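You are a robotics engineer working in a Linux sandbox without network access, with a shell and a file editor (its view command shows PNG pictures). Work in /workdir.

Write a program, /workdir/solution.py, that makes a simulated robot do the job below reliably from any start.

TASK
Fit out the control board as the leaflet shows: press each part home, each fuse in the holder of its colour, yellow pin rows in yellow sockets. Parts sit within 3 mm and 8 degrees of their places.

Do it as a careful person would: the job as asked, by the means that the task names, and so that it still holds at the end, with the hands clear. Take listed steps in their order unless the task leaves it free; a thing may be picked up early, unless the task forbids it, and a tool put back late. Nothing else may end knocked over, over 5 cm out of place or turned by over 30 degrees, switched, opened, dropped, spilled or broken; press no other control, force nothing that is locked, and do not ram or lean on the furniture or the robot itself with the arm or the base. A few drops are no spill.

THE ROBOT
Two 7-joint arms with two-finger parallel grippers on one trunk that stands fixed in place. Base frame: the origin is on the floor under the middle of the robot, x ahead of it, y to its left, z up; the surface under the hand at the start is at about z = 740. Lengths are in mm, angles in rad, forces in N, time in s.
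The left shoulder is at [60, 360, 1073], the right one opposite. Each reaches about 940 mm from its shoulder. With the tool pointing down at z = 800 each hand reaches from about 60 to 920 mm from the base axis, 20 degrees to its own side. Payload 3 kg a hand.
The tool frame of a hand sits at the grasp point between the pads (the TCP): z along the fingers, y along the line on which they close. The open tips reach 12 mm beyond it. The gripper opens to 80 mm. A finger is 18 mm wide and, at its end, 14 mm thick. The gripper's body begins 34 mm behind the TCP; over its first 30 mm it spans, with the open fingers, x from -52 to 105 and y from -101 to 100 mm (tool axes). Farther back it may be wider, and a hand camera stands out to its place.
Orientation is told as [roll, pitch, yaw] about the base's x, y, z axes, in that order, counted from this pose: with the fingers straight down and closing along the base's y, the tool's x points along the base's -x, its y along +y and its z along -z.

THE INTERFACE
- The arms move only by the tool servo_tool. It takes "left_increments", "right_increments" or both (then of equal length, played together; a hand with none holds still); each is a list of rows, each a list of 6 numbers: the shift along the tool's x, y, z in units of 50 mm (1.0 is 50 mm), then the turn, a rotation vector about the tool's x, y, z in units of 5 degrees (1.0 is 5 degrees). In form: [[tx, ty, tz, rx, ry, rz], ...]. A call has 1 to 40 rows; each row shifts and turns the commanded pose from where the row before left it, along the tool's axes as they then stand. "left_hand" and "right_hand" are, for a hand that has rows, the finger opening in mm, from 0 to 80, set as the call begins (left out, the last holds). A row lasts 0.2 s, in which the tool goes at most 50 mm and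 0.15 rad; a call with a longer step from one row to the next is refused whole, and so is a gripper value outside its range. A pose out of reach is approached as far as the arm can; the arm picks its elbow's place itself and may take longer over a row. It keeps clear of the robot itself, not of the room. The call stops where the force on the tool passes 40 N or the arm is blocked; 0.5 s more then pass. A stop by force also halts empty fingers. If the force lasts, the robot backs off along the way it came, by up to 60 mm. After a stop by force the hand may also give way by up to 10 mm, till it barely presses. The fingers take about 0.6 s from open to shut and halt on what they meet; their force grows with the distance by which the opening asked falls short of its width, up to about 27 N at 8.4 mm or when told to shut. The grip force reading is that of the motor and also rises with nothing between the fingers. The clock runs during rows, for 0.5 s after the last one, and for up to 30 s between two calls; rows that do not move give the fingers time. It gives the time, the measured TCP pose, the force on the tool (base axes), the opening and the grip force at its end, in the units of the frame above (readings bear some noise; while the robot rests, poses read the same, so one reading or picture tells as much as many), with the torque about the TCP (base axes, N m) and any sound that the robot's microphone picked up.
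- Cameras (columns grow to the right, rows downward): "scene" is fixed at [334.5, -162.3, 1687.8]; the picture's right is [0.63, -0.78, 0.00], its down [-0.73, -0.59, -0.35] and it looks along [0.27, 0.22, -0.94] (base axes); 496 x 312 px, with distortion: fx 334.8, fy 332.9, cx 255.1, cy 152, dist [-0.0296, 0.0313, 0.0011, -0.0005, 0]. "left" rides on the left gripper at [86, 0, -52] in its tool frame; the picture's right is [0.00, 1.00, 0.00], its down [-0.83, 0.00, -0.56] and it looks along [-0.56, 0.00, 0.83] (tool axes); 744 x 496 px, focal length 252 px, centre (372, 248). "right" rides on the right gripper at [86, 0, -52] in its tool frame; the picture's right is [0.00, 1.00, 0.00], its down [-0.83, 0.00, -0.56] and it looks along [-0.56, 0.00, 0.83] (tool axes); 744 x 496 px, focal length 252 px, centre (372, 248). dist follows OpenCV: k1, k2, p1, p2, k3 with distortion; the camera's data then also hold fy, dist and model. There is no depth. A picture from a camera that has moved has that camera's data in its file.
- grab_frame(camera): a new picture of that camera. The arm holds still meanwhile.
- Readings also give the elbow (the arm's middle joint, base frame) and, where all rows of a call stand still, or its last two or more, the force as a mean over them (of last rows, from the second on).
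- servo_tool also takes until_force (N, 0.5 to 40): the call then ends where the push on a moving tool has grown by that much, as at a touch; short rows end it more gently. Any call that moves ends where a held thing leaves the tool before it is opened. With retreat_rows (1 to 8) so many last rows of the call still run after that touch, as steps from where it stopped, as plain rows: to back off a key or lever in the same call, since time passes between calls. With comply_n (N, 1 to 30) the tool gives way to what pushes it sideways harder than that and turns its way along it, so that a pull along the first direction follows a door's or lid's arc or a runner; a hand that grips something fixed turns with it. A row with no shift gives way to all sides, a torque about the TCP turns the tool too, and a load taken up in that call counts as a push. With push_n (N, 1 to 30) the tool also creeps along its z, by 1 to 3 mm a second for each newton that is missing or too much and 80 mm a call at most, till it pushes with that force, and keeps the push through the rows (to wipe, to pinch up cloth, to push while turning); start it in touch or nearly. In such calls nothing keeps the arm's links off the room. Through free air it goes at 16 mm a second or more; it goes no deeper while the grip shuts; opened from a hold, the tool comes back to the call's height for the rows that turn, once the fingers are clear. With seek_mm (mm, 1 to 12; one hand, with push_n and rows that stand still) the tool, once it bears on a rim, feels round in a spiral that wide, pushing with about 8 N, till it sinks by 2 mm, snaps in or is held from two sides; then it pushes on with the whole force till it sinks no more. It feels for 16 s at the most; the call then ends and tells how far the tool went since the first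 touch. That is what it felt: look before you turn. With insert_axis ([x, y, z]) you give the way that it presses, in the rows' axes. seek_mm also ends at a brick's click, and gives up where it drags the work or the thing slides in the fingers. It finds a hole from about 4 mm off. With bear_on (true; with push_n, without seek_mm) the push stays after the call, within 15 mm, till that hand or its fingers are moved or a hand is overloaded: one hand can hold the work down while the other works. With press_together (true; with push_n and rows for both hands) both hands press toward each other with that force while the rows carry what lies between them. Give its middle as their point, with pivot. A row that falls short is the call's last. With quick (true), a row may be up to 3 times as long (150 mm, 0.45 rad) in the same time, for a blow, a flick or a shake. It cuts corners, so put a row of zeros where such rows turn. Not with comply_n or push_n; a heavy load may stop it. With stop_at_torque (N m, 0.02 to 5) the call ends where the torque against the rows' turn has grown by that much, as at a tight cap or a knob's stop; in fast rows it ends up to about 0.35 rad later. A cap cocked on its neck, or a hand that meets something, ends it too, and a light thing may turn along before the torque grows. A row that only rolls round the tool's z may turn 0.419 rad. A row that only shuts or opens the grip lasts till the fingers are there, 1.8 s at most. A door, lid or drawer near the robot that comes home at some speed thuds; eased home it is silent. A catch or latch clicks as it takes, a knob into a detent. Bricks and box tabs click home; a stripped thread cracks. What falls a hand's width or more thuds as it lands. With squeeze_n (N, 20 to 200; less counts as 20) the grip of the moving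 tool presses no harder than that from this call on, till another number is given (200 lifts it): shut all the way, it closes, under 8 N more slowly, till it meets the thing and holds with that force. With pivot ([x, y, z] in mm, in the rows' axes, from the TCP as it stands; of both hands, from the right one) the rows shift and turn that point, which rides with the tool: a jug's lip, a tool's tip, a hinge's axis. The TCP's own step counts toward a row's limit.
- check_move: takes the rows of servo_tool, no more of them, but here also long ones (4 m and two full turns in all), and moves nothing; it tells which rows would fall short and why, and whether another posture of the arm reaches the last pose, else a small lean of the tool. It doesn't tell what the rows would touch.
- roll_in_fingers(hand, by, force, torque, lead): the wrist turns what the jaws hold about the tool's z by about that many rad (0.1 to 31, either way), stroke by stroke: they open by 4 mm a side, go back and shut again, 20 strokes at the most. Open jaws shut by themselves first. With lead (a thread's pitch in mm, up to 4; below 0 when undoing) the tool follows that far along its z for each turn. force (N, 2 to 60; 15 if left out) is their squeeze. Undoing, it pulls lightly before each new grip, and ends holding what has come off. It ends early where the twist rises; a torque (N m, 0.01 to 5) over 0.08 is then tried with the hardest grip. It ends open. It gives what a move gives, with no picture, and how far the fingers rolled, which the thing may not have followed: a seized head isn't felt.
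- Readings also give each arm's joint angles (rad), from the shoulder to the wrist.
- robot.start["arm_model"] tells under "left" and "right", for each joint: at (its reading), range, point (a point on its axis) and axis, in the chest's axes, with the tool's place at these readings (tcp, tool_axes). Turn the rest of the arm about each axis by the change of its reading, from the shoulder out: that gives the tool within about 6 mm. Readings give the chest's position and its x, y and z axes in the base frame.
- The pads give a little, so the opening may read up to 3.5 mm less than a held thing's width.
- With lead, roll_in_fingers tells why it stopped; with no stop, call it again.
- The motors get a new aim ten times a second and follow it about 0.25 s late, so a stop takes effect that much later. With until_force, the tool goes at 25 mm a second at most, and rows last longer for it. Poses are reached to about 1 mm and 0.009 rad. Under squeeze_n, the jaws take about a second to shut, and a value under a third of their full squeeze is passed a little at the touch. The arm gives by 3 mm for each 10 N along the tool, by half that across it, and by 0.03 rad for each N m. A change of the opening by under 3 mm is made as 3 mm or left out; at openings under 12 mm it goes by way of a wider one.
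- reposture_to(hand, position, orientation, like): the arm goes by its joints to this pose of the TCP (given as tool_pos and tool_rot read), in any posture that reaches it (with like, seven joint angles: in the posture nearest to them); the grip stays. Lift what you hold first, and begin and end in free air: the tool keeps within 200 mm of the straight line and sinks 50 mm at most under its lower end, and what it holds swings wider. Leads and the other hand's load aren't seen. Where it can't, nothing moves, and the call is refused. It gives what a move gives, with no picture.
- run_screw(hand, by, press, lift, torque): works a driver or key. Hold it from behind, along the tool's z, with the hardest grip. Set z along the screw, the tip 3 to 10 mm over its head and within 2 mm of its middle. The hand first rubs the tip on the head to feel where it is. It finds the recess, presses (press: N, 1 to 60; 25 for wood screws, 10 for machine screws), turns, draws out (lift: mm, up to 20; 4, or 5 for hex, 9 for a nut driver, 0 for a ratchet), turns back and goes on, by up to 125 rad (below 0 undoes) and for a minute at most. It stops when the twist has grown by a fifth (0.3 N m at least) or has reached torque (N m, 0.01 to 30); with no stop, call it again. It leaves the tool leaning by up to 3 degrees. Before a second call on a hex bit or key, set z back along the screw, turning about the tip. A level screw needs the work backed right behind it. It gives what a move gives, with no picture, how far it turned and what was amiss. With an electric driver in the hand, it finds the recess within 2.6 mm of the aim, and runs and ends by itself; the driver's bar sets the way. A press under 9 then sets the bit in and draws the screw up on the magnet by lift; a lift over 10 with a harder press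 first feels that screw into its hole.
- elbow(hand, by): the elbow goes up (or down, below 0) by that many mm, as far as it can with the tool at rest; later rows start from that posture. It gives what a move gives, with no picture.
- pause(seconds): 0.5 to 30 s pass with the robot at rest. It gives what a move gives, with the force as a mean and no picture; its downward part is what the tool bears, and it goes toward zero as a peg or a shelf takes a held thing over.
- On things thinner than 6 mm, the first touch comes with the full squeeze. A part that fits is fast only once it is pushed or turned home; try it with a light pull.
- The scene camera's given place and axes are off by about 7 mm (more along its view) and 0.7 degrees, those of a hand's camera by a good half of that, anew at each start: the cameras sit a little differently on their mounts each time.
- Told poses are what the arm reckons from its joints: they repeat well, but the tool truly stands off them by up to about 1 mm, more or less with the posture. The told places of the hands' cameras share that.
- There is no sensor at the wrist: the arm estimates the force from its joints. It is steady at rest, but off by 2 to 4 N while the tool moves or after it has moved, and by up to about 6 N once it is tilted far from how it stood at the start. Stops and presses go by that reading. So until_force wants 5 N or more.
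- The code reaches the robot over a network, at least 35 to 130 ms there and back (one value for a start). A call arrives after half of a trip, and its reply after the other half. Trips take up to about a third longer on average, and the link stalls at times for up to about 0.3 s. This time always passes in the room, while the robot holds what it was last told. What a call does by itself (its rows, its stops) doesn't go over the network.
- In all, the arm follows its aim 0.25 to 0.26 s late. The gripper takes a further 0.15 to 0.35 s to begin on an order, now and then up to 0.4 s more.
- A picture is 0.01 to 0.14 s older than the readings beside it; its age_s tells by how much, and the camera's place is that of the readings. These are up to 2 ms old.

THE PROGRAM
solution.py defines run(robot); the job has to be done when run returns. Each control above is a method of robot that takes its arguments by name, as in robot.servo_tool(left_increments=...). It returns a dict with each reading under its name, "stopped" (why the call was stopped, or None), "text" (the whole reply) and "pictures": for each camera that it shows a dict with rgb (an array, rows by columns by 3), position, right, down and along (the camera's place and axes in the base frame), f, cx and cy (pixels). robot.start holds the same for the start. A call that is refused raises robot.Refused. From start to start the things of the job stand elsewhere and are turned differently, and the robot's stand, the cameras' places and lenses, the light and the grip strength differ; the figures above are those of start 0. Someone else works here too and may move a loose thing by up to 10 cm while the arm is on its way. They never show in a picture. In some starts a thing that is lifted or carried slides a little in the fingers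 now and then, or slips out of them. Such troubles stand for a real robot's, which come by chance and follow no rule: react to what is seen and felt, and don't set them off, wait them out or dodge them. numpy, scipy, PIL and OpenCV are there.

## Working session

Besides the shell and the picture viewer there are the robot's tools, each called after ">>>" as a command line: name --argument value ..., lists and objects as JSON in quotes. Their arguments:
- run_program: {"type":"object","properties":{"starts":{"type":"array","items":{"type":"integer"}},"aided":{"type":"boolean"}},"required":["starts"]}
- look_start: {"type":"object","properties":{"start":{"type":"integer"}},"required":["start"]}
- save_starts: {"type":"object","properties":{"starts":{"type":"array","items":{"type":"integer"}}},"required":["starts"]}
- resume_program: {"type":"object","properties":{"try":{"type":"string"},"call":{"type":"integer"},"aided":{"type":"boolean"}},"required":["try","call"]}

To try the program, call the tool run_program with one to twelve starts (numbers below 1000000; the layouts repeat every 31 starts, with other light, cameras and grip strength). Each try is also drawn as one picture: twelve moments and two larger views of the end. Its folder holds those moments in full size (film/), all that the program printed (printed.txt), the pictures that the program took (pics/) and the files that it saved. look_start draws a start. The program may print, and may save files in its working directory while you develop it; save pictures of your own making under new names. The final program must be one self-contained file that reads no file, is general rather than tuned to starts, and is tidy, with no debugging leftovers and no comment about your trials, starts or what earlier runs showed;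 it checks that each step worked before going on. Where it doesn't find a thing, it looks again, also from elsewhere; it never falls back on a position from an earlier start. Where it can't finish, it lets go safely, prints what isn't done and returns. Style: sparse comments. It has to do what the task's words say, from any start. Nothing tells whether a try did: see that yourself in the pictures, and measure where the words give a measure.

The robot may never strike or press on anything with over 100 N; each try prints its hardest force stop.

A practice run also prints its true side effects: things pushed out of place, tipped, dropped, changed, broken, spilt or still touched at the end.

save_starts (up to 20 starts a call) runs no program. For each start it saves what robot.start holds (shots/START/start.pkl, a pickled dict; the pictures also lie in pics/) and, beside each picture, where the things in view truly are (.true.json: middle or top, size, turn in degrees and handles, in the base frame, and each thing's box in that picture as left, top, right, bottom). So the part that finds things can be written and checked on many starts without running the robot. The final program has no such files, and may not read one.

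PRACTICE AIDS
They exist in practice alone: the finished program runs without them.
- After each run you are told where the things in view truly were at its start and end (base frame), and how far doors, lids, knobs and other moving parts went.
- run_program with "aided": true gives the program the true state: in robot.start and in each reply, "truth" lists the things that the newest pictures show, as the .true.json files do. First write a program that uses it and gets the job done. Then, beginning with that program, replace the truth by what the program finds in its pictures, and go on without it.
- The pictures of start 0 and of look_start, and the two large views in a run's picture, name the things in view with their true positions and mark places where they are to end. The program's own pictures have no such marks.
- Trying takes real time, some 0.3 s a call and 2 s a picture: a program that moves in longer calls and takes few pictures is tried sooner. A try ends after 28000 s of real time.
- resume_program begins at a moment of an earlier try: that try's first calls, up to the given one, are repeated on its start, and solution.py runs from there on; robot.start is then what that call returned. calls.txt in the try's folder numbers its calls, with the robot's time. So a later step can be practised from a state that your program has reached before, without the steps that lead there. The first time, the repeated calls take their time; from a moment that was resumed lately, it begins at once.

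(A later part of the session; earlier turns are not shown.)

```bash
cd /workdir && ls && wc -l src/*
```

```text
__pycache__
build.sh
crop.py
dev
drops.py
final.py
final_043.py
fuses.py
lifts.py
lst.py
mk.sh
mont.py
near.py
ortho.py
paths.py
pics
pics.py
pushes.py
runs
seq.py
shots
solution.py
src
src_030
src_032
src_033pre
src_035
src_039
src_040pre
src_042
src_043
src_043pre
src_046
start0
strip.py
tilts.py
tr.py
v
zoom.py
   109 src/00_geometry.py
    95 src/10_shapes.py
   110 src/15_models.py
   311 src/20_vision.py
    93 src/30_boxes.py
    65 src/40_arms.py
   136 src/45_hands.py
   169 src/50_cell.py
    94 src/55_calibrate.py
   118 src/60_bench.py
   139 src/62_grasps.py
   378 src/65_parts.py
   121 src/70_finder.py
   186 src/75_routes.py
   219 src/80_handling.py
   191 src/85_seating.py
   142 src/90_job.py
  2676 total
```

```bash
cd /workdir && cat src/80_handling* src/85_seating*
```

```text
# ---------------------------------------------------------------- handling a part

def grip_prior(part, views, degrees, mm):
    """A prior on a held part that may be so far off about and along the tool's axes.

    The pads square up a part that they hold by its sides, and a single view tells no depth."""
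    tool, spring, centre = views[0].tool, stiffness(degrees, mm), shift(*part.kind.shape.centre)
    x, y, z = part.pose[1, :3]
    skew = (np.degrees(np.arctan2(y, x)) + 45) % 90 - 45
    if abs(skew) < 7 and abs(z) < 0.3:
        part = part.at(part.pose @ centre @ turn(z=skew) @ inv(centre))
        spring[:3, :3] += np.outer(part.pose[:3, 2], part.pose[:3, 2]) / np.radians(0.05) ** 2
    if len(views) == 1:
        sight = unit(part.middle - apply(inv(tool), views[0].pose[:3, 3]))
        spring[3:, 3:] += np.outer(sight, sight) / 0.2 ** 2
    link = carry(inv(part.pose) @ shift(*part.middle))
    return tool @ part.pose, link.T @ spring @ link


def refit_held(part, views, degrees, mm):
    """A held part as some views show it, the holder's first, if it sits about as it did."""
    seen = refine(part, views, [], grip_prior(part, views, degrees, mm), 0.15 * (len(views) - 1))
    return part.at(inv(views[0].tool) @ seen.pose)


def measure_held(part, views):
    """The same where it may have slid or swung between the fingers, or be the other way round."""
    kind, tool, middle = part.kind, views[0].tool, shift(*part.middle)
    poses = [tool @ middle @ shift(x, 0, z) @ turn(y=tilt) @ inv(middle) @ part.pose
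             for x, z in ((0, 0), (0, 5), (5, 0), (-5, 0), (0, -5)) for tilt in (0, -18, 18, -36, 36)]
    prior = grip_prior(part, views, (4, 15, 4), (4, 0.6, 4))
    first = [tool @ refit_held(part, views, (1, 3, 1), (2, 0.4, 2)).pose]
    for step, keep in ((3, 4), (2, 2), (1, 1)):
        window = np.concatenate([apply(pose, kind.outline.verts) for pose in poses + first])
        patches = part_patches(kind, views, [], window, step, 6)
        fits = [fit(patches, pose, prior, 0.15, 8) for pose in poses + first * (step < 3)]
        poses = [pose for pose, _, _ in sorted(fits, key=lambda found: found[1])[:keep]]
    pads = finger_boxes(views[0].width + 2).at(tool)
    seen = right_way_round(part.at(poses[0]), views, [], lambda kind, poses: -kind.boxes.at(poses).gap(pads, 0))
    return refit_held(seen.at(inv(tool) @ seen.pose), views, (1, 3, 1), (2, 0.4, 2))


def both_views(hand):
    """What the holder's camera and the other hand's see of a held part."""
    own, other = hand.look(), hand.other.look(settled=True)
    other.things += own.things
    return [own, other]


class Handler(Planner):
    """Picks parts up, measures how they sit in the fingers, passes them on and puts them down."""

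    def take(self, hand, part, grasp, target):
        """Notes that the fingers have shut on a part, for which they were aimed at a target."""
        off = (inv(hand.pose) @ target)[:3, 3] * (1, 0, 1)
        hand.held, hand.span = part.at(shift(*off) @ inv(grasp.pose)), hand.width + 1

    def pick(self, hand, part, grasp):
        """Shuts the fingers on a loose part, once a look from above has shown it to be still there."""
        kind, opening = part.kind, grasp.width + 2 * grasp.play
        self.clear_away(hand.other, part.middle)
        hand.grip(opening)
        self.travel(hand, part.pose @ grasp.pose @ shift(z=-STANDOFF))
        view, things = hand.look(), self.things(part) + kit_piece(self.board, part.middle)
        seen = refine(part, [view], things, held_still(kind, part.pose, (1, 1, 4), (2.5, 2.5, 0.3)), 0)
        score = sum(plainness(seen, [view], things))
        plain = score > 0.3 and kind.differ(seen.pose, part.pose)[0] < 4
        trace("hover", seen.middle - part.middle, score, plain, views=[view], things=[(kind.shape, seen.pose)])
        self.loose.remove(part)
        if not plain and norm(self.inspected[-1] - part.middle) > 25:
            raise Lost(kind, part.middle)
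        pose = (seen if plain else part).pose
        target, stops = pose @ grasp.pose, FLOORS.at(self.board) + kind.boxes.at(pose)
        self.tried.append(target)
        deeper = 2.5 * (finger_boxes(grasp.width + 2).at(target @ shift(z=2)).gap(stops) < 0)
        hand.move(target @ shift(z=6 - STANDOFF))
        there = hand.touch(target @ shift(z=deeper), 2.5 + deeper, 3) < 2.5 + deeper
        trace("down", dg(log(inv(target) @ hand.pose)), deeper, hand.force)
        if there:
            pricks = kind.pricks(grasp)
            hand.grip((min(grasp.width, kind.top + kind.pins) - 2) * pricks, gently=pricks)
        trace("grip", hand.width, grasp.width, hand.readings[hand.name + "_grasp_force"], kind.pricks(grasp))
        if not hand.gripping or hand.width < min(grasp.width / 2, 7):
            hand.grip(opening)
            hand.move(target @ shift(z=-STANDOFF))
            raise Lost(kind, part.middle)
        self.take(hand, part, grasp, target)

    def nudge(self, part):
        """Turns a part that offers no good hold, under the fingertips or by a corner; it has to be found anew then."""
        self.nudges += 1
        twists = self.twists(part) if self.nudges % 3 else []
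        depth, press = (9, 2) if twists else (4, -1.5)
        for cost, hand, start, end in (twists or self.strokes(part))[:4]:
            self.clear_away(hand.other, part.middle)
            hand.grip(0)
            try:
                self.travel(hand, start @ shift(z=-STANDOFF))
            except NoWay:
                continue
            self.loose.remove(part)
            if hand.touch(start @ shift(z=depth), depth, 3) < depth:
                hand.move(hand.aim @ shift(z=press))
                trace("bearing", (hand.pose - start)[:3, 3], hand.force)
                hand.slide(end @ inv(start) @ hand.aim, 4, until_force=8)
            trace("nudge", bool(twists), cost, hand.name, dg(log(inv(start) @ hand.pose)), dg(log(inv(start) @ end)), hand.force)
            hand.move(between(hand.pose, start, 0.04) @ shift(z=-STANDOFF))
            raise Lost(part.kind, part.middle + (end - start)[:3, 3] / 2)

    def show(self, hand, skip):
        """Holds a part where both cameras see it, passing over so many of the best places."""
        for fresh in (False, True):
            if fresh:
                hand.showings = self.showings(hand)
            for place in hand.showings[skip:] + hand.showings[:skip]:
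                try:
                    return self.bring_together(hand, *place)
                except NoWay as why:
                    trace("no showing", why)
        raise NoWay("the hands find no place to look at the part")

    def gauge(self, hand):
        """Measures how a part sits in the fingers, and which way round."""
        last = None
        for attempt in range(3):
            self.show(hand, attempt)
            part, views = hand.held, both_views(hand)
            seen = measure_held(part, views)
            sharp = max(plainness(seen.at(views[0].tool @ seen.pose), [view], [])[0] for view in views)
            trace("gauge", hand.name, seen.middle - part.middle, dg(log(seen.pose @ inv(part.pose)))[:3], sharp, seen.lead,
                  views=views, things=[(part.kind.shape, views[0].tool @ seen.pose)])
            if sharp > 0.11 or last and sharp > 0.03 and part.kind.alike(seen.pose, last.pose, 3):
                hand.held = seen
                if seen.lead > 40 or attempt == 2:
                    return
            last = seen
        raise NoWay("it is not plain how the part is held")

    def meet(self, giver, takes, costs):
        """Brings the hands together for one of some grasps; gives that grasp."""
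        taker, links = giver.other, giver.held.pose @ takes.pose
        for n, tool, mine, its in self.meetings(giver, links, costs):
            try:
                near = tool @ links[n] @ shift(z=-STANDOFF - 10)
                self.bring_together(giver, tool, mine, near, taker.chain.solve(near[None], its[None])[0][0])
                taker.grip(takes.width[n] + 2 * takes.play[n])
                return takes[n]
            except NoWay as why:
                trace("no meeting", why)
        raise NoWay("the hands find no place to meet")

    def pass_over(self, giver, ends):
        """Hands the part to the other hand, in one of the given grasps; gives the hand that has it then."""
        taker, part, giving = giver.other, giver.held, Grasps.of(giver)
        pairs = couples(giving, ends)
        if not pairs:
            raise NoWay("the other hand cannot take the part")
        takes, plays = ends[[j for _, _, j in pairs]], np.array([2.5, 3.5, 5.0])
        holder = (PALM + finger_boxes(giver.width)).at(giving.pose[0])
        takes.play = plays[np.argmax([np.minimum(takes.fingers(play).gap(holder), 0.6 * play) for play in plays], 0)]
        grasp = self.meet(giver, takes, [cost for cost, _, _ in pairs])
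        views = both_views(giver)
        if norm(refit_held(part, views[:1], 0.7, (2, 0.3, 2)).middle - part.middle) > 1.3:
            return giver
        seen = refit_held(part, views, 0.7, (1.5, 0.3, 1.5))
        trace("spot", seen.middle - part.middle, "grasp", grasp.pose[:3, 3], grasp.pose[:3, 2], grasp.width, grasp.play,
              pairs[0][0], views=views, things=[(part.kind.shape, views[0].tool @ seen.pose)])
        share = 0.5 * (norm(seen.middle - part.middle) < 4)
        target = giver.pose @ between(part.pose, seen.pose, share) @ grasp.pose
        taker.move(target @ shift(z=6 - STANDOFF))
        there = taker.touch(target, 2) < 2
        if there:
            taker.grip(0)
        trace("taken", dg(log(inv(target) @ taker.pose)), taker.width, taker.force, giver.force)
        if not there or not -3.5 < taker.width - grasp.width < 1.5:
            taker.grip(grasp.width + 2 * grasp.play)
            taker.move(target @ shift(z=-STANDOFF - 10))
            return giver
        self.take(taker, part, grasp, target)
        giver.release(2.5)
        giver.move(giver.pose @ shift(z=-STANDOFF - 15))
        return taker

    def free_spots(self):
        """Clear places on the table before the kit board, the best first."""
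        spots = apply(self.board, list(product(range(-200, 201, 50), (-165, -200), (TABLE_TOP,))))
        crowd = [sum(max(90 - norm((spot - part.middle)[:2]), 0) for part in self.loose) for spot in spots]
        return spots[np.argsort(np.array(crowd) + norm(spots[:, :2] - (470, 0), axis=1) / 10)]

    def layings(self, hand, spot):
        """Tool poses that lay the held part at a spot, flat if may be, and their costs."""
        part, kind = hand.held, hand.held.kind
        rests = [kind.lying(turn(z=yaw) @ rest @ twin, spot, spot[2])
                 for rest in kind.rests for twin in kind.twins for yaw in range(0, 360, 30)]
        anyhow = [kind.lying(turn(z=yaw) @ DOWN @ frame(part.pose[:3, :3]), spot, spot[2]) for yaw in range(0, 360, 30)]
        tools = np.array(rests + anyhow) @ inv(part.pose)
        drop = np.maximum(0.3 - finger_boxes(hand.span, hand.span + 8).at(tools).gap(FLOORS.at(self.board)), 0)
        tools[:, 2, 3] += drop
        heights = np.array(rests + anyhow)[:, 2] @ np.r_[kind.weight, 1] - spot[2]
        costs = drop + 5 * (1 + tools[:, 2, 2]) + 0.4 * heights
        costs[len(rests):] += 8
        costs[(PALM.at(tools).gap(self.scenery()) < 6) | (tools[:, 2, 2] > -0.6)] = np.inf
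        return tools, costs

    def put_down(self, hand):
        """Lays the held part on the free table; tells where."""
        for spot in self.free_spots()[:4]:
            self.clear_away(hand.other, spot)
            tools, costs = self.layings(hand, spot)
            n = self.above(hand, tools, costs)
            if n is not None:
                hand.touch(shift(z=-4) @ tools[n], 12)
                trace("laid", (hand.pose - tools[n])[:3, 3], costs[n])
                hand.release(4)
                hand.move(hand.pose @ shift(z=-STANDOFF - 10))
                return spot
        raise NoWay("there is no way to put the part down")


# ---------------------------------------------------------------- seating a part

FILLED = [Shape(prisms + PARTS[name]) for name, prisms, _ in SEATS]
PUSH = 30.0
AIMS = (0, 0), (0.7, 0.5), (-0.7, -0.5), (-0.5, 0.7), (0.5, -0.7)


class Fitter(Handler):
    """Presses parts home and checks them."""

    def marks(self):
        return [(FILLED[k] if k in self.seated else shape, lead) for k, (shape, lead) in enumerate(MARKS)]

    def sight_board(self, view):
        """The board as this view has it; if it has been pushed, the parts that lie on the kit have gone along."""
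        marks, found = self.marks(), []
        for stage, rise in enumerate((0, 0, 5, 0, 5)):
            start = self.board if stage < 3 else find_board([view], self.board[:3, 3], 130, 2)[0]
            doubt = (3, 6) if stage else ((0.1, 0.1, 1), (3, 3, 0.5))
            board, _, sharp = fit_board(view, start @ shift(z=rise), marks, doubt=doubt)
            found.append((sharp - 0.03 * bool(stage), board))
            if found[-1][0] > 0.12:
                break
        sharp, board = max(found, key=lambda fit: fit[0])
        trace("board", dg(log(inv(self.board) @ board)), [round(f[0], 2) for f in found])
        if sharp < 0.04:
            raise NoWay("the board does not show plainly")
        step = log(inv(self.board) @ board)
        trust = np.interp(norm((*step[3:5], 150 * step[2])), (0.7, 1.5, 6), (0.3, 0.7, 1))
        moved = self.board @ exp(step * (0, 0, 1, 1, 1, 0) * trust)
        for part in self.loose:
            if floor_under(apply(inv(self.board), part.middle)) > TABLE_TOP and abs(step[5]) < 2:
                part.pose = moved @ inv(self.board) @ part.pose
        self.set_board(moved)
        return board

    def check_board(self, near):
        """Looks whether the kit board has been pushed, with the hand on the side of some spot."""
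        hand = self.hands[int(near[1] < self.board[1, 3])]
        with suppress(NoWay):
            self.clear_away(hand.other, self.board[:3, 3])
            view = self.glance(hand, self.board[:3, 3], 150, 0, 18)
            if view:
                self.sight_board(view)

    def hover(self, hand, k):
        """Holds the part over its seat; gives the seat's pose, or None if the part has slid or the board has moved."""
        part, twins, before = hand.held, hand.held.kind.twins, self.seat(k)
        self.park(hand.other)
        tools = np.array([before @ twin @ inv(part.pose) for twin in twins])
        n = self.above(hand, tools, np.where(PALM.at(tools).gap(self.scenery()) > 4, 0, np.inf))
        if n is None:
            raise NoWay("the part cannot be brought to its seat")
        view = hand.look()
        seen = refit_held(part, [view], 0.7, (2, 0.3, 2))
        trace("check", seen.middle - part.middle, dg(log(seen.pose @ inv(part.pose)))[:3], tools[n][2, 2], inv(part.pose)[:3, 3],
              views=[view], things=[(part.kind.shape, view.tool @ seen.pose)])
        view.things.append((part.kind.shape, view.tool @ seen.pose))
        seat = self.sight_board(view) @ MARKS[k][1]
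        trace("seat", views=[view], things=[(MARKS[k][0], seat)], at=seat[:3, 3])
        if norm(seen.middle - part.middle) < 1 and apart(seat, before)[0] < 10:
            return seat @ twins[n]

    @staticmethod
    def feel_in(hand, seat):
        """Presses the part into its socket; while it only bears on the rim, other aims are tried."""
        part, rim, hand.snapped = hand.held, hand.held.kind.pins, False

        def where():
            return (inv(seat) @ hand.pose @ part.pose)[:3, 3]

        for aim in AIMS:
            for height in (7, 3, 5, 3, 5, 3):
                if hand.slide(seat @ shift(*aim, rim + height) @ inv(part.pose), until_force=12):
                    trace("blocked", where(), hand.force)
                    return
                if height == 3 and norm(where()[:2] - aim) < 0.35:
                    break
            above = where()
            hand.touch(seat @ shift(*aim, -1) @ inv(part.pose), rim + 3.5)
            touched = where()
            for _ in range(3):
                height = where()[2]
                hand.push(PUSH)
                if hand.snapped or where()[2] > height - 0.6:
                    break
            trace("push", aim, above, touched, where(), hand.force, hand.snapped, hand.width)
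            if hand.snapped:
                return
            hand.push(1)
            trace("eased", where(), hand.force)
            if where()[2] < rim - 2:
                return
            hand.move(seat @ shift(*where()[:2], rim + 6) @ inv(part.pose))

    def comes_free(self, hand, k):
        """Lifts the part off bit by bit, unless it is in its socket: deep and fast, or taking the board along."""
        low, board, part, heights = hand.pose, self.board, hand.held, []
        spot, deep = apply(inv(board) @ low, part.middle), (low @ part.pose - self.seat(k))[2, 3] < 3.3
        for rise in np.arange(0, part.kind.pins + 5, 2.5):
            hand.move(shift(z=rise) @ low)
            if rise and deep and (hand.pose - low)[2, 3] < 0.9:
                trace("fast", (hand.pose - low)[2, 3], hand.force)
                return False
            view = hand.look()
            view.things.append((part.kind.shape, view.tool @ part.pose))
            board = fit_board(view, board, self.marks(), doubt=((2, 2, 1), (2, 2, 4)))[0]
            heights.append(apply(board, spot)[2])
            trace("risen", (hand.pose - low)[2, 3], heights[-1] - heights[0], dg(log(inv(self.board) @ board)),
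                  views=[view], things=[(part.kind.shape, view.tool @ part.pose)])
            if heights[-1] > heights[0] + 1.2:
                hand.move(low)
                return False
        hand.move(shift(z=35) @ low)
        return True

    def let_go(self, hand):
        grasp, plays = Grasps.of(hand).moved(hand.pose @ hand.held.pose), np.array([2, 3, 4])
        hand.release(plays[np.argmax([min(grasp.fingers(play).gap(self.scenery())[0] + 1, play) for play in plays])])
        hand.move(hand.pose @ shift(z=-STANDOFF))

    def press(self, hand, k, spot):
        """Presses with the shut fingers on a spot of a part in its socket; tells how high the part then stands."""
        self.park(hand.other)
        part = self.seated.pop(k)
        self.set_board(self.board)
        top = self.seat(k) @ shift(*spot, part.kind.top + PAD_TIP)
        tools = np.array([top @ turn(z=yaw) @ DOWN @ shift(x, y)
                          for yaw, x, y in product(range(0, 360, 45), (0, -3, 3), (0, -4, 4))])
        room = hand.body(tools, 0).gap(self.scenery(), 4)
        self.seated[k] = part
        self.set_board(self.board)
        costs = np.where(room > 0.5, 4 - room + norm(tools[:, :3, 3] - top[:3, 3], axis=1) / 2, np.inf)
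        n = self.above(hand, tools, costs)
        if n is None:
            raise NoWay("the part cannot be pressed")
        hand.grip(0)
        view = hand.look()
        trace("before", views=[view], things=[(part.kind.shape, self.seat(k))])
        tool = self.sight_board(view) @ MARKS[k][1] @ shift(*spot, part.kind.top + PAD_TIP) @ inv(top) @ tools[n]
        if hand.touch(shift(z=-4) @ tool, part.kind.pins + 6) > 1.5:
            for force in (PUSH, PUSH + 4):
                hand.push(force)
                trace("pressed", force, (hand.pose - tool)[:3, 3], hand.force, hand.snapped)
                if hand.snapped:
                    break
            hand.push(1)
        height = (hand.pose - tool)[2, 3]
        hand.move(shift(z=35) @ tool)
        trace("after", height, views=[hand.look()], things=[(part.kind.shape, self.seat(k))])
        return height

    def drive_home(self, hand, k):
        """Presses on a part that has entered its socket, in the middle and if need be at its ends, till it is home."""
        kind = self.seated[k].kind
        for spot in ((0, 0), (0, 7), (0, -7), (7, 0), (-7, 0)):
            height = self.press(hand, k, spot)
            if hand.snapped or height < 1.2:
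                self.unsure.discard(k)
                break
        if height < -2 and not hand.snapped:
            del self.seated[k]
            self.set_board(self.board)
            raise Lost(kind, self.seat(k)[:3, 3], fell=True)

    def leave_in(self, hand, k):
        """Lets go of a part that is in its socket and presses it flat."""
        part = hand.held
        self.let_go(hand)
        self.seated[k] = part
        self.set_board(self.board)
        if not hand.snapped:
            self.unsure.add(k)
        try:
            self.drive_home(hand, k)
        except NoWay:
            hand.other.snapped = hand.snapped
            self.drive_home(hand.other, k)

    def insert(self, hand, k):
        """Tells whether the part has gone into its seat; if not, it is still held."""
        seat = self.hover(hand, k)
        if seat is None:
            return False
        self.feel_in(hand, seat)
        if not hand.snapped and self.comes_free(hand, k):
            return False
        self.leave_in(hand, k)
        return True
```

```bash
cd /workdir && cat src/90_job* src/75_routes*
```

```text
# ---------------------------------------------------------------- the job

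ATTEMPTS = 22
MISHAPS = Trouble, ValueError, IndexError, cv2.error


class Job(Fitter):
    def fetch(self, k, ends):
        """Grips what has fallen on the board, else a part that is wanted, else what lies in its way.

        Gives the hand and whether the part is to go on to the seat."""
        def distance(part):
            return min(norm(part.middle - other.middle) for other in wanted)

        def hopeful(part):
            return sum(norm(tool[:3, 3] - part.middle) < 25 for tool in self.tried) < 3 + self.nudges

        kind = KINDS[SEATS[k][0]]
        wanted = [part for part in self.loose if part.kind is kind]
        strays = [part for part in self.loose if self.on_board(part.middle)]
        near = [[part] for part in sorted(self.loose, key=distance) if 0 < distance(part) < 50]
        for group in [strays, wanted] + near:
            ways = [(part, *way) for part in filter(hopeful, group) for way in self.routes(part, k, ends)]
            for part, cost, hand, grasp, sound in sorted(ways, key=lambda way: way[1])[:5]:
                trace("route", k, part.kind.name, cost, hand.name, part.middle.round(), np.degrees(np.arccos(part.pose[2, 2].clip(-1, 1))), sound)
                try:
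                    self.pick(hand, part, grasp)
                    return hand, sound
                except NoWay as why:
                    trace("no pick", why)
                    if part not in self.loose:
                        raise
            if strays and group is strays and self.nudges < 4:
                self.nudge(strays[0])
        self.nudge(wanted[0])
        self.loose.remove(wanted[0])
        raise Lost(kind, wanted[0].middle)

    def deliver(self, hand, k, ends):
        passes = misses = 0
        while passes < 4 and misses < 3:
            self.gauge(hand)
            if not len(self.at_seat(hand, Grasps.of(hand), k)):
                hand, passes = self.pass_over(hand, ends[hand.other]), passes + 1
            elif self.insert(hand, k):
                return
            else:
                misses += 1
        raise Trouble("the part does not go in")

    def attempt(self, k):
        """Picks up a part and seats it, or at least brings it out to where it can be gripped better."""
        ends = {hand: self.at_seat(hand, KINDS[SEATS[k][0]].grasps, k, True) for hand in self.hands}
        hand, sound = self.fetch(k, ends)
        hand.snapped = False
        if hand.held.kind.name != SEATS[k][0] or not hand.held.kind.alike(hand.pose @ hand.held.pose, self.seat(k), 30):
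            hand.move(shift(z=45) @ hand.pose)
        elif not self.comes_free(hand, k):
            return self.leave_in(hand, k)
        if sound:
            self.deliver(hand, k, ends)

    def back_off(self):
        for hand in self.hands:
            if hand.body(hand.pose).gap(self.surroundings(hand)) < SWING_ROOM:
                hand.slide(shift(z=15) @ hand.pose @ shift(z=-25), until_force=15)

    def fit_out(self, k):
        kind, lost, vain, self.tried, self.nudges = KINDS[SEATS[k][0]], None, 0, [], 0
        for _ in range(ATTEMPTS):
            try:
                self.back_off()
                for hand in self.hands:
                    if hand.held:
                        lost = Lost(hand.held.kind, self.put_down(hand))
                if lost:
                    self.check_board(lost.at)
                    self.look_for(lost.kind, lost.at, lost.fell)
                    lost = None
                if k in self.unsure:
                    hand = self.hands[int(self.seat(k)[1, 3] < 0)]
                    hand.snapped = False
                    self.drive_home(hand, k)
                elif k in self.seated:
                    return
                elif any(part.kind is kind for part in self.loose):
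                    self.attempt(k)
                elif vain < 2:
                    vain += 1
                    self.check_board(self.seat(k)[:3, 3])
                    self.survey()
                else:
                    return
                if k in self.seated:
                    return
            except MISHAPS as why:
                trace("TROUBLE", why)
                print(why)
                lost = why if isinstance(why, Lost) else lost

    def get_ready(self):
        for tries_left in (2, 1, 0):
            try:
                self.prepare()
                return self.survey()
            except MISHAPS as why:
                if not tries_left:
                    raise
                print(why)
                self.back_off()

    def undone(self):
        return [k for k in range(len(SEATS)) if k not in self.seated or k in self.unsure]

    def withdraw(self):
        """Leaves both hands empty and clear of the work."""
        for hand in sorted(self.hands, key=lambda hand: not hand.held) * 2:
            try:
                self.back_off()
                if hand.held:
                    self.put_down(hand)
                self.park(hand)
            except MISHAPS as why:
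                print(why)


def run(robot):
    job = Job(robot)
    try:
        job.get_ready()
        for _ in range(2):
            for k in job.undone():
                job.fit_out(k)
                if k in job.undone():
                    print(f"Left for now: {SEATS[k][0]} (seat {k + 1})")
    except MISHAPS as why:
        print(why)
    job.withdraw()
    left = [f"{SEATS[k][0]} (seat {k + 1})" for k in job.undone()]
    print("Not done: " + ", ".join(left) if left else "All parts are pressed home.")


# ---------------------------------------------------------------- planning a part's way to its seat

HANDOVER, DETOUR = 2.0, 40.0
HEADERS = "driver", "radio", "display"  # their pins stick in a pad that presses on them
ROCKING = {"radio": 8, "display": 2, "driver": 1}  # gripped across its pin rows, a part may tip when an end pin catches


class Planner(Finder):
    """Chooses grasps, and places for the hands to meet."""

    def within_reach(self, hand, grasps, obstacles):
        if not len(grasps):
            return grasps
        first, number = grasps.bearings()
        return grasps.dearer(self.postures(hand, grasps.pose[first], obstacles)[1][number])

    def at_seat(self, hand, grasps, k, both_ways=False):
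        """Those of some grasps, in the part's frame, with which a hand can put the part into a seat."""
        obstacles, found = self.scenery(), grasps[:0]
        for twin in KINDS[SEATS[k][0]].twins:
            seat = self.seat(k) @ twin
            roomy = with_room(grasps.moved(seat), obstacles, both_ways)
            aside = ((roomy.pose[:, :3, 3] - seat[:3, 3] - (0, 0, 6)) * roomy.pose[:, :3, 0]).sum(1)
            rocking = ROCKING.get(SEATS[k][0], 0) * abs(roomy.pose[:, :3, 1] @ seat[:3, 0])
            roomy = roomy.dearer(22 * (1 + roomy.pose[:, 2, 2]) + 0.05 * aside ** 2 + rocking)
            found += self.within_reach(hand, roomy, obstacles).moved(inv(seat))
        return found

    def lifts(self, part, grasps):
        """For each hand, those of some grasps by which it can lift a loose part; ones like those tried are dearer."""
        obstacles = self.scenery(part)
        grasps = with_room(grasps, obstacles)
        for tool in self.tried:
            near = norm(grasps.pose[:, :3, 3] - tool[:3, 3], axis=1) < 25
            grasps = grasps.dearer(near * (1 + 4 * (abs(grasps.pose[:, :3, 1] @ tool[:3, 1]) > 0.9)
                                           + 4 * (grasps.pose[:, :3, 2] @ tool[:3, 2] > 0.99)))
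        picks = [(hand, self.within_reach(hand, grasps, obstacles).moved(inv(part.pose))) for hand in self.hands]
        return [(hand, some) for hand, some in picks if len(some)]

    def routes(self, part, k, ends):
        """Ways to pick a part up, as (cost, hand, grasp, whether that leads on to seat k or only does for carrying)."""
        ways = []
        for hand, picks in self.lifts(part, part.kind.grasps.moved(part.pose)):
            ways.append((picks.cost.min() + DETOUR, hand, picks[picks.cost.argmin()], False))
            if part.kind.name == SEATS[k][0]:
                direct = self.at_seat(hand, picks, k)
                if len(direct):
                    same = abs(picks.pose - direct.pose[direct.cost.argmin()]).max((1, 2)).argmin()
                    ways.append((direct.cost.min(), hand, picks[same], True))
                ways += [(cost + HANDOVER, hand, picks[i], True) for cost, i, _ in couples(picks, ends[hand.other], 2)]
        if all(way[0] > DETOUR + 8 for way in ways):
            on_pins = np.inf if part.kind.name in HEADERS and self.nudges < 7 + len(self.tried) else 7
            ways += [(picks.cost.min() + DETOUR + 4, hand, picks[picks.cost.argmin()], False)
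                     for hand, picks in self.lifts(part, rough_grasps(part.kind, part.pose, on_pins))]
        return ways

    def turnings(self, part, top):
        """Turns of a part about its top toward where it can be gripped, each as its cost, angle and path."""
        kind, obstacles, angles = part.kind, self.scenery(part), np.arange(-100, 101, 20)
        grasps = kind.grasps.moved(part.pose)
        grasps = grasps[grasps.pose[:, 2, 2] < -0.6]
        grasps = grasps[::len(grasps) // 200 + 1]
        for x, y in product((0, -6, 6), repeat=2):
            paths = np.array([[top @ shift(x * share, y * share) @ turn(z=angle * share) @ inv(top)
                               for share in np.linspace(0, 1, 5)] for angle in angles])
            holds = [with_room(grasps.moved(path[-1]), obstacles).cost.min(initial=40) for path in paths]
            jam = 2 - kind.boxes.at(shift(z=3) @ paths[:, 1:] @ part.pose).gap(obstacles, 2).mean(1)
            costs = (holds + 0.15 * abs(angles[:, None] - angles)).min(1) + 2 * jam + norm((x, y)) / 8
            yield from (turning for turning in zip(costs + abs(angles) / 100, angles, paths) if turning[1])

    def twists(self, part):
        """Ways to turn a part under the shut fingers, the best first: cost, hand, first pose and last."""
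        obstacles, ways = self.scenery(part), []
        top = shift(*apply(part.pose, part.kind.weight)[:2], apply(part.pose, part.kind.shape.verts)[:, 2].max())
        asides = np.array([(0, 0), (-4, 0), (4, 0), (0, -6), (0, 6)])
        tools = np.array([[top @ turn(z=yaw) @ DOWN @ shift(*aside, -PAD_TIP - 3) for yaw in range(0, 360, 10)]
                          for aside in asides])
        efforts = [self.postures(hand, tools[0] @ shift(z=-STANDOFF / 2), obstacles)[1] for hand in self.hands]
        for cost, angle, path in self.turnings(part, top) if np.isfinite(efforts).any() else ():
            poses = path[:, None, None] @ tools @ shift(z=3)
            room = np.minimum(3 * finger_boxes(0).at(poses).gap(obstacles, 6), PALM.at(poses).gap(obstacles, 18)).min(0)
            costs = np.where(room > 7.5, cost + norm(asides, axis=1)[:, None] / 4 - room / 10, np.inf)
            for hand, effort in zip(self.hands, efforts):
                total = costs + (effort + np.roll(effort, -angle // 10)) / 2
                start = tools.reshape(-1, 4, 4)[total.argmin()]
                ways += [(total.min(), hand, start, path[-1] @ start)] * int(total.min() < np.inf)
        return sorted(ways, key=lambda way: way[0])

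    def strokes(self, part):
        """The same for sweeping the shut fingers past a part's corner."""
        kind, obstacles, middle, ways = part.kind, self.scenery(part), shift(*part.middle), []
        floor, length = apply(part.pose, kind.shape.verts)[:, 2].min(), kind.shape.radius + 9
        sense = next((np.sign(angle) for angle in (20, -20, 40, -40, 60, -60) if len(with_room(
            kind.grasps.moved(middle @ turn(z=angle) @ inv(middle) @ part.pose), obstacles))), 0)
        for side, way in product((-1, 1), repeat=2):
            beside = shift(side * (PAD_HALF + 4), -way * (length + 8))
            tools = np.array([middle @ turn(z=yaw) @ DOWN @ turn(y=lean) @ beside
                              for yaw in range(0, 360, 10) for lean in (0, -15, 15, -30, 30)])
            high = tools[:, 2, 3] + PAD_TIP * tools[:, 2, 2] - PAD_HALF * abs(tools[:, 2, 0]) - floor - 2
            tools[:, :3, 3] -= tools[:, :3, 2] * (high / tools[:, 2, 2])[:, None]
            ahead = np.array([shift(*14 * way * tool[:2, 1] - 4 * side * tool[:2, 0], 8) for tool in tools])
            crowded = 8 - kind.boxes.at(ahead @ part.pose).gap(obstacles, 8)
            starts = Grasps(tools, np.zeros(len(tools)), crowded + 4 * side * way * sense)
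            for step in (0.5, 0.5, -1):
                starts = with_room(starts, obstacles, False).moved(np.eye(4), shift(y=step * way * length))
            for hand in self.hands:
                some = self.within_reach(hand, starts, obstacles)
                ways += [(some.cost[n], hand, some.pose[n], some.pose[n] @ shift(y=way * length))
                         for n in np.argsort(some.cost)[:2]]
        return sorted(ways, key=lambda way: way[0])

    def stages(self, sides, heights):
        """Spots over the table before the kit board."""
        return [(self.board[0, 3] - x, y, TABLE + z) for x, y, z in product((105, 140, 175, 215), sides, heights)]

    def pairings(self, hand, tools, others, cost):
        """The best few of many pairs of poses that the arms can take at once, each as its number and two postures."""
        scenery, hint = self.scenery(), cost + np.random.default_rng(0).random(len(cost)) * 3
        order, keep = np.argsort(hint)[:np.isfinite(hint).sum()], []
        while len(order) and len(keep) < 400:
            batch, order = order[:1000], order[1000:]
            keep += list(batch[(PALM.at(tools[batch]) + PALM.at(others[batch])).gap(scenery) > 25])
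        keep = keep[:400]
        if not keep:
            return []
        mine, effort = self.postures(hand, tools[keep], scenery)
        its, more = self.postures(hand.other, others[keep], scenery)
        arms = hand.chain.links(mine), hand.other.chain.links(its)
        room = np.minimum((arms[0] + PALM.at(tools[keep])).gap(arms[1]), arms[0].gap(PALM.at(others[keep])))
        total = np.where(room > 20, cost[keep] + effort + more, np.inf)
        best = []
        for n in np.argsort(total)[:np.isfinite(total).sum()]:
            fresh = (np.divide(apart(others[keep[n]], others[k]), (50, 30)).max() > 1 for k, _, _ in best)
            if len(best) < 4 and all(fresh):
                best.append((keep[n], mine[n], its[n]))
        return best

    def meetings(self, hand, links, costs):
        """Places for both hands, the best first, with the other tool at one of some poses in this tool's frame.

        Each is the pose's number, this tool's pose and the two postures."""
        turns = [turn(z=yaw) @ turn(x=tip) @ turn(y=roll)
                 for yaw, tip, roll in product((-35, 0, 35), (-25, 0, 25), range(0, 360, 30))]
        spots = self.stages((-70, 0, 70), (55, 80, 115, 170))
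        places = np.array([shift(*spot) @ turned for spot in spots for turned in turns])
        tools = np.concatenate([places @ align((0, 0, 1) - link[:3, 2], (0, -hand.side, 0)) for link in links])
        number = np.repeat(np.arange(len(links)), len(places))
        others = tools @ np.array(links)[number]
        rise = np.maximum(tools[:, 2, 2], others[:, 2, 2])
        cost = np.array(costs)[number] + 0.6 * self.peril(tools[:, :3, 3])
        cost += np.where(rise < 0.3, np.maximum(rise, -0.2), np.inf)
        return [(number[n], tools[n], mine, its) for n, mine, its in self.pairings(hand, tools, others, cost)]

    def showings(self, hand):
        """Poses and postures of both hands in which their cameras see a held part crosswise, against bare table."""
        middle = np.array([0, 0, 12])
        own = unit(hand.mount[:3, 3] - middle)
        places = np.array([shift(*spot) @ turn(z=yaw) for spot in self.stages((-60, 60), (55, 70, 90, 120, 160))
                           for yaw in range(0, 360, 20)])
        holder, tools, others, spots = PALM + finger_boxes(30) + LUMP.at(shift(z=10)), [], [], []
        for side, ahead, roll in product((-1, 1), (0.3, 0.5), range(0, 360, 30)):
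            way = unit((0, side, 0) + ahead * np.cross(own, (0, 1, 0)))
            camera = shift(*middle + 105 * way) @ align((0, 0, 1), -way) @ turn(z=roll) @ turn(x=-18)
            link = camera @ inv(hand.other.mount)
            if (PALM + finger_boxes(0, 80)).at(link).gap(holder) > SWING_ROOM:
                tools.append(places @ align(own + way, (0, 0, 1)) @ shift(*-middle))
                others.append(tools[-1] @ link)
                rays = np.array([own, way]) @ tools[-1][:, :3, :3].transpose(0, 2, 1)
                spots.append(places[:, None, :3, 3] - rays * (places[:, 2:3, 3:] - TABLE) / rays[..., 2:])
        tools, others, spots = np.concatenate(tools), np.concatenate(others), np.concatenate(spots)
        bare = np.minimum(-110 - apply(inv(self.board), spots)[..., 1], spots[..., 0] - TABLE_EDGE).min(1)
        cost = np.maximum(70 - bare, 0) / 8 + 0.6 * self.peril(tools[:, :3, 3])
        for poses, side in ((tools, hand.side), (others, -hand.side)):
            cost += 3 * np.maximum(poses[:, 1, 2] * side + 0.2, 0) + 3 * np.maximum(-poses[:, 0, 2] - 0.2, 0)
        return [(tools[n], mine, others[n], its) for n, mine, its in self.pairings(hand, tools, others, cost)]

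    def bring_together(self, hand, tool, mine, other, its):
        """Takes both hands to their poses; the empty one first makes way for the one that has the part."""
        body = hand.other.body(hand.other.pose) + hand.other.chain.links(hand.other.joints)[0]
        path = hand.joints + (mine - hand.joints) * np.linspace(0, 1, 12)[:, None]
        if self.room(hand, path, body).min() < SWING_ROOM + 5:
            self.park(hand.other)
        self.travel(hand, tool, mine)
        self.travel(hand.other, other, its)
```

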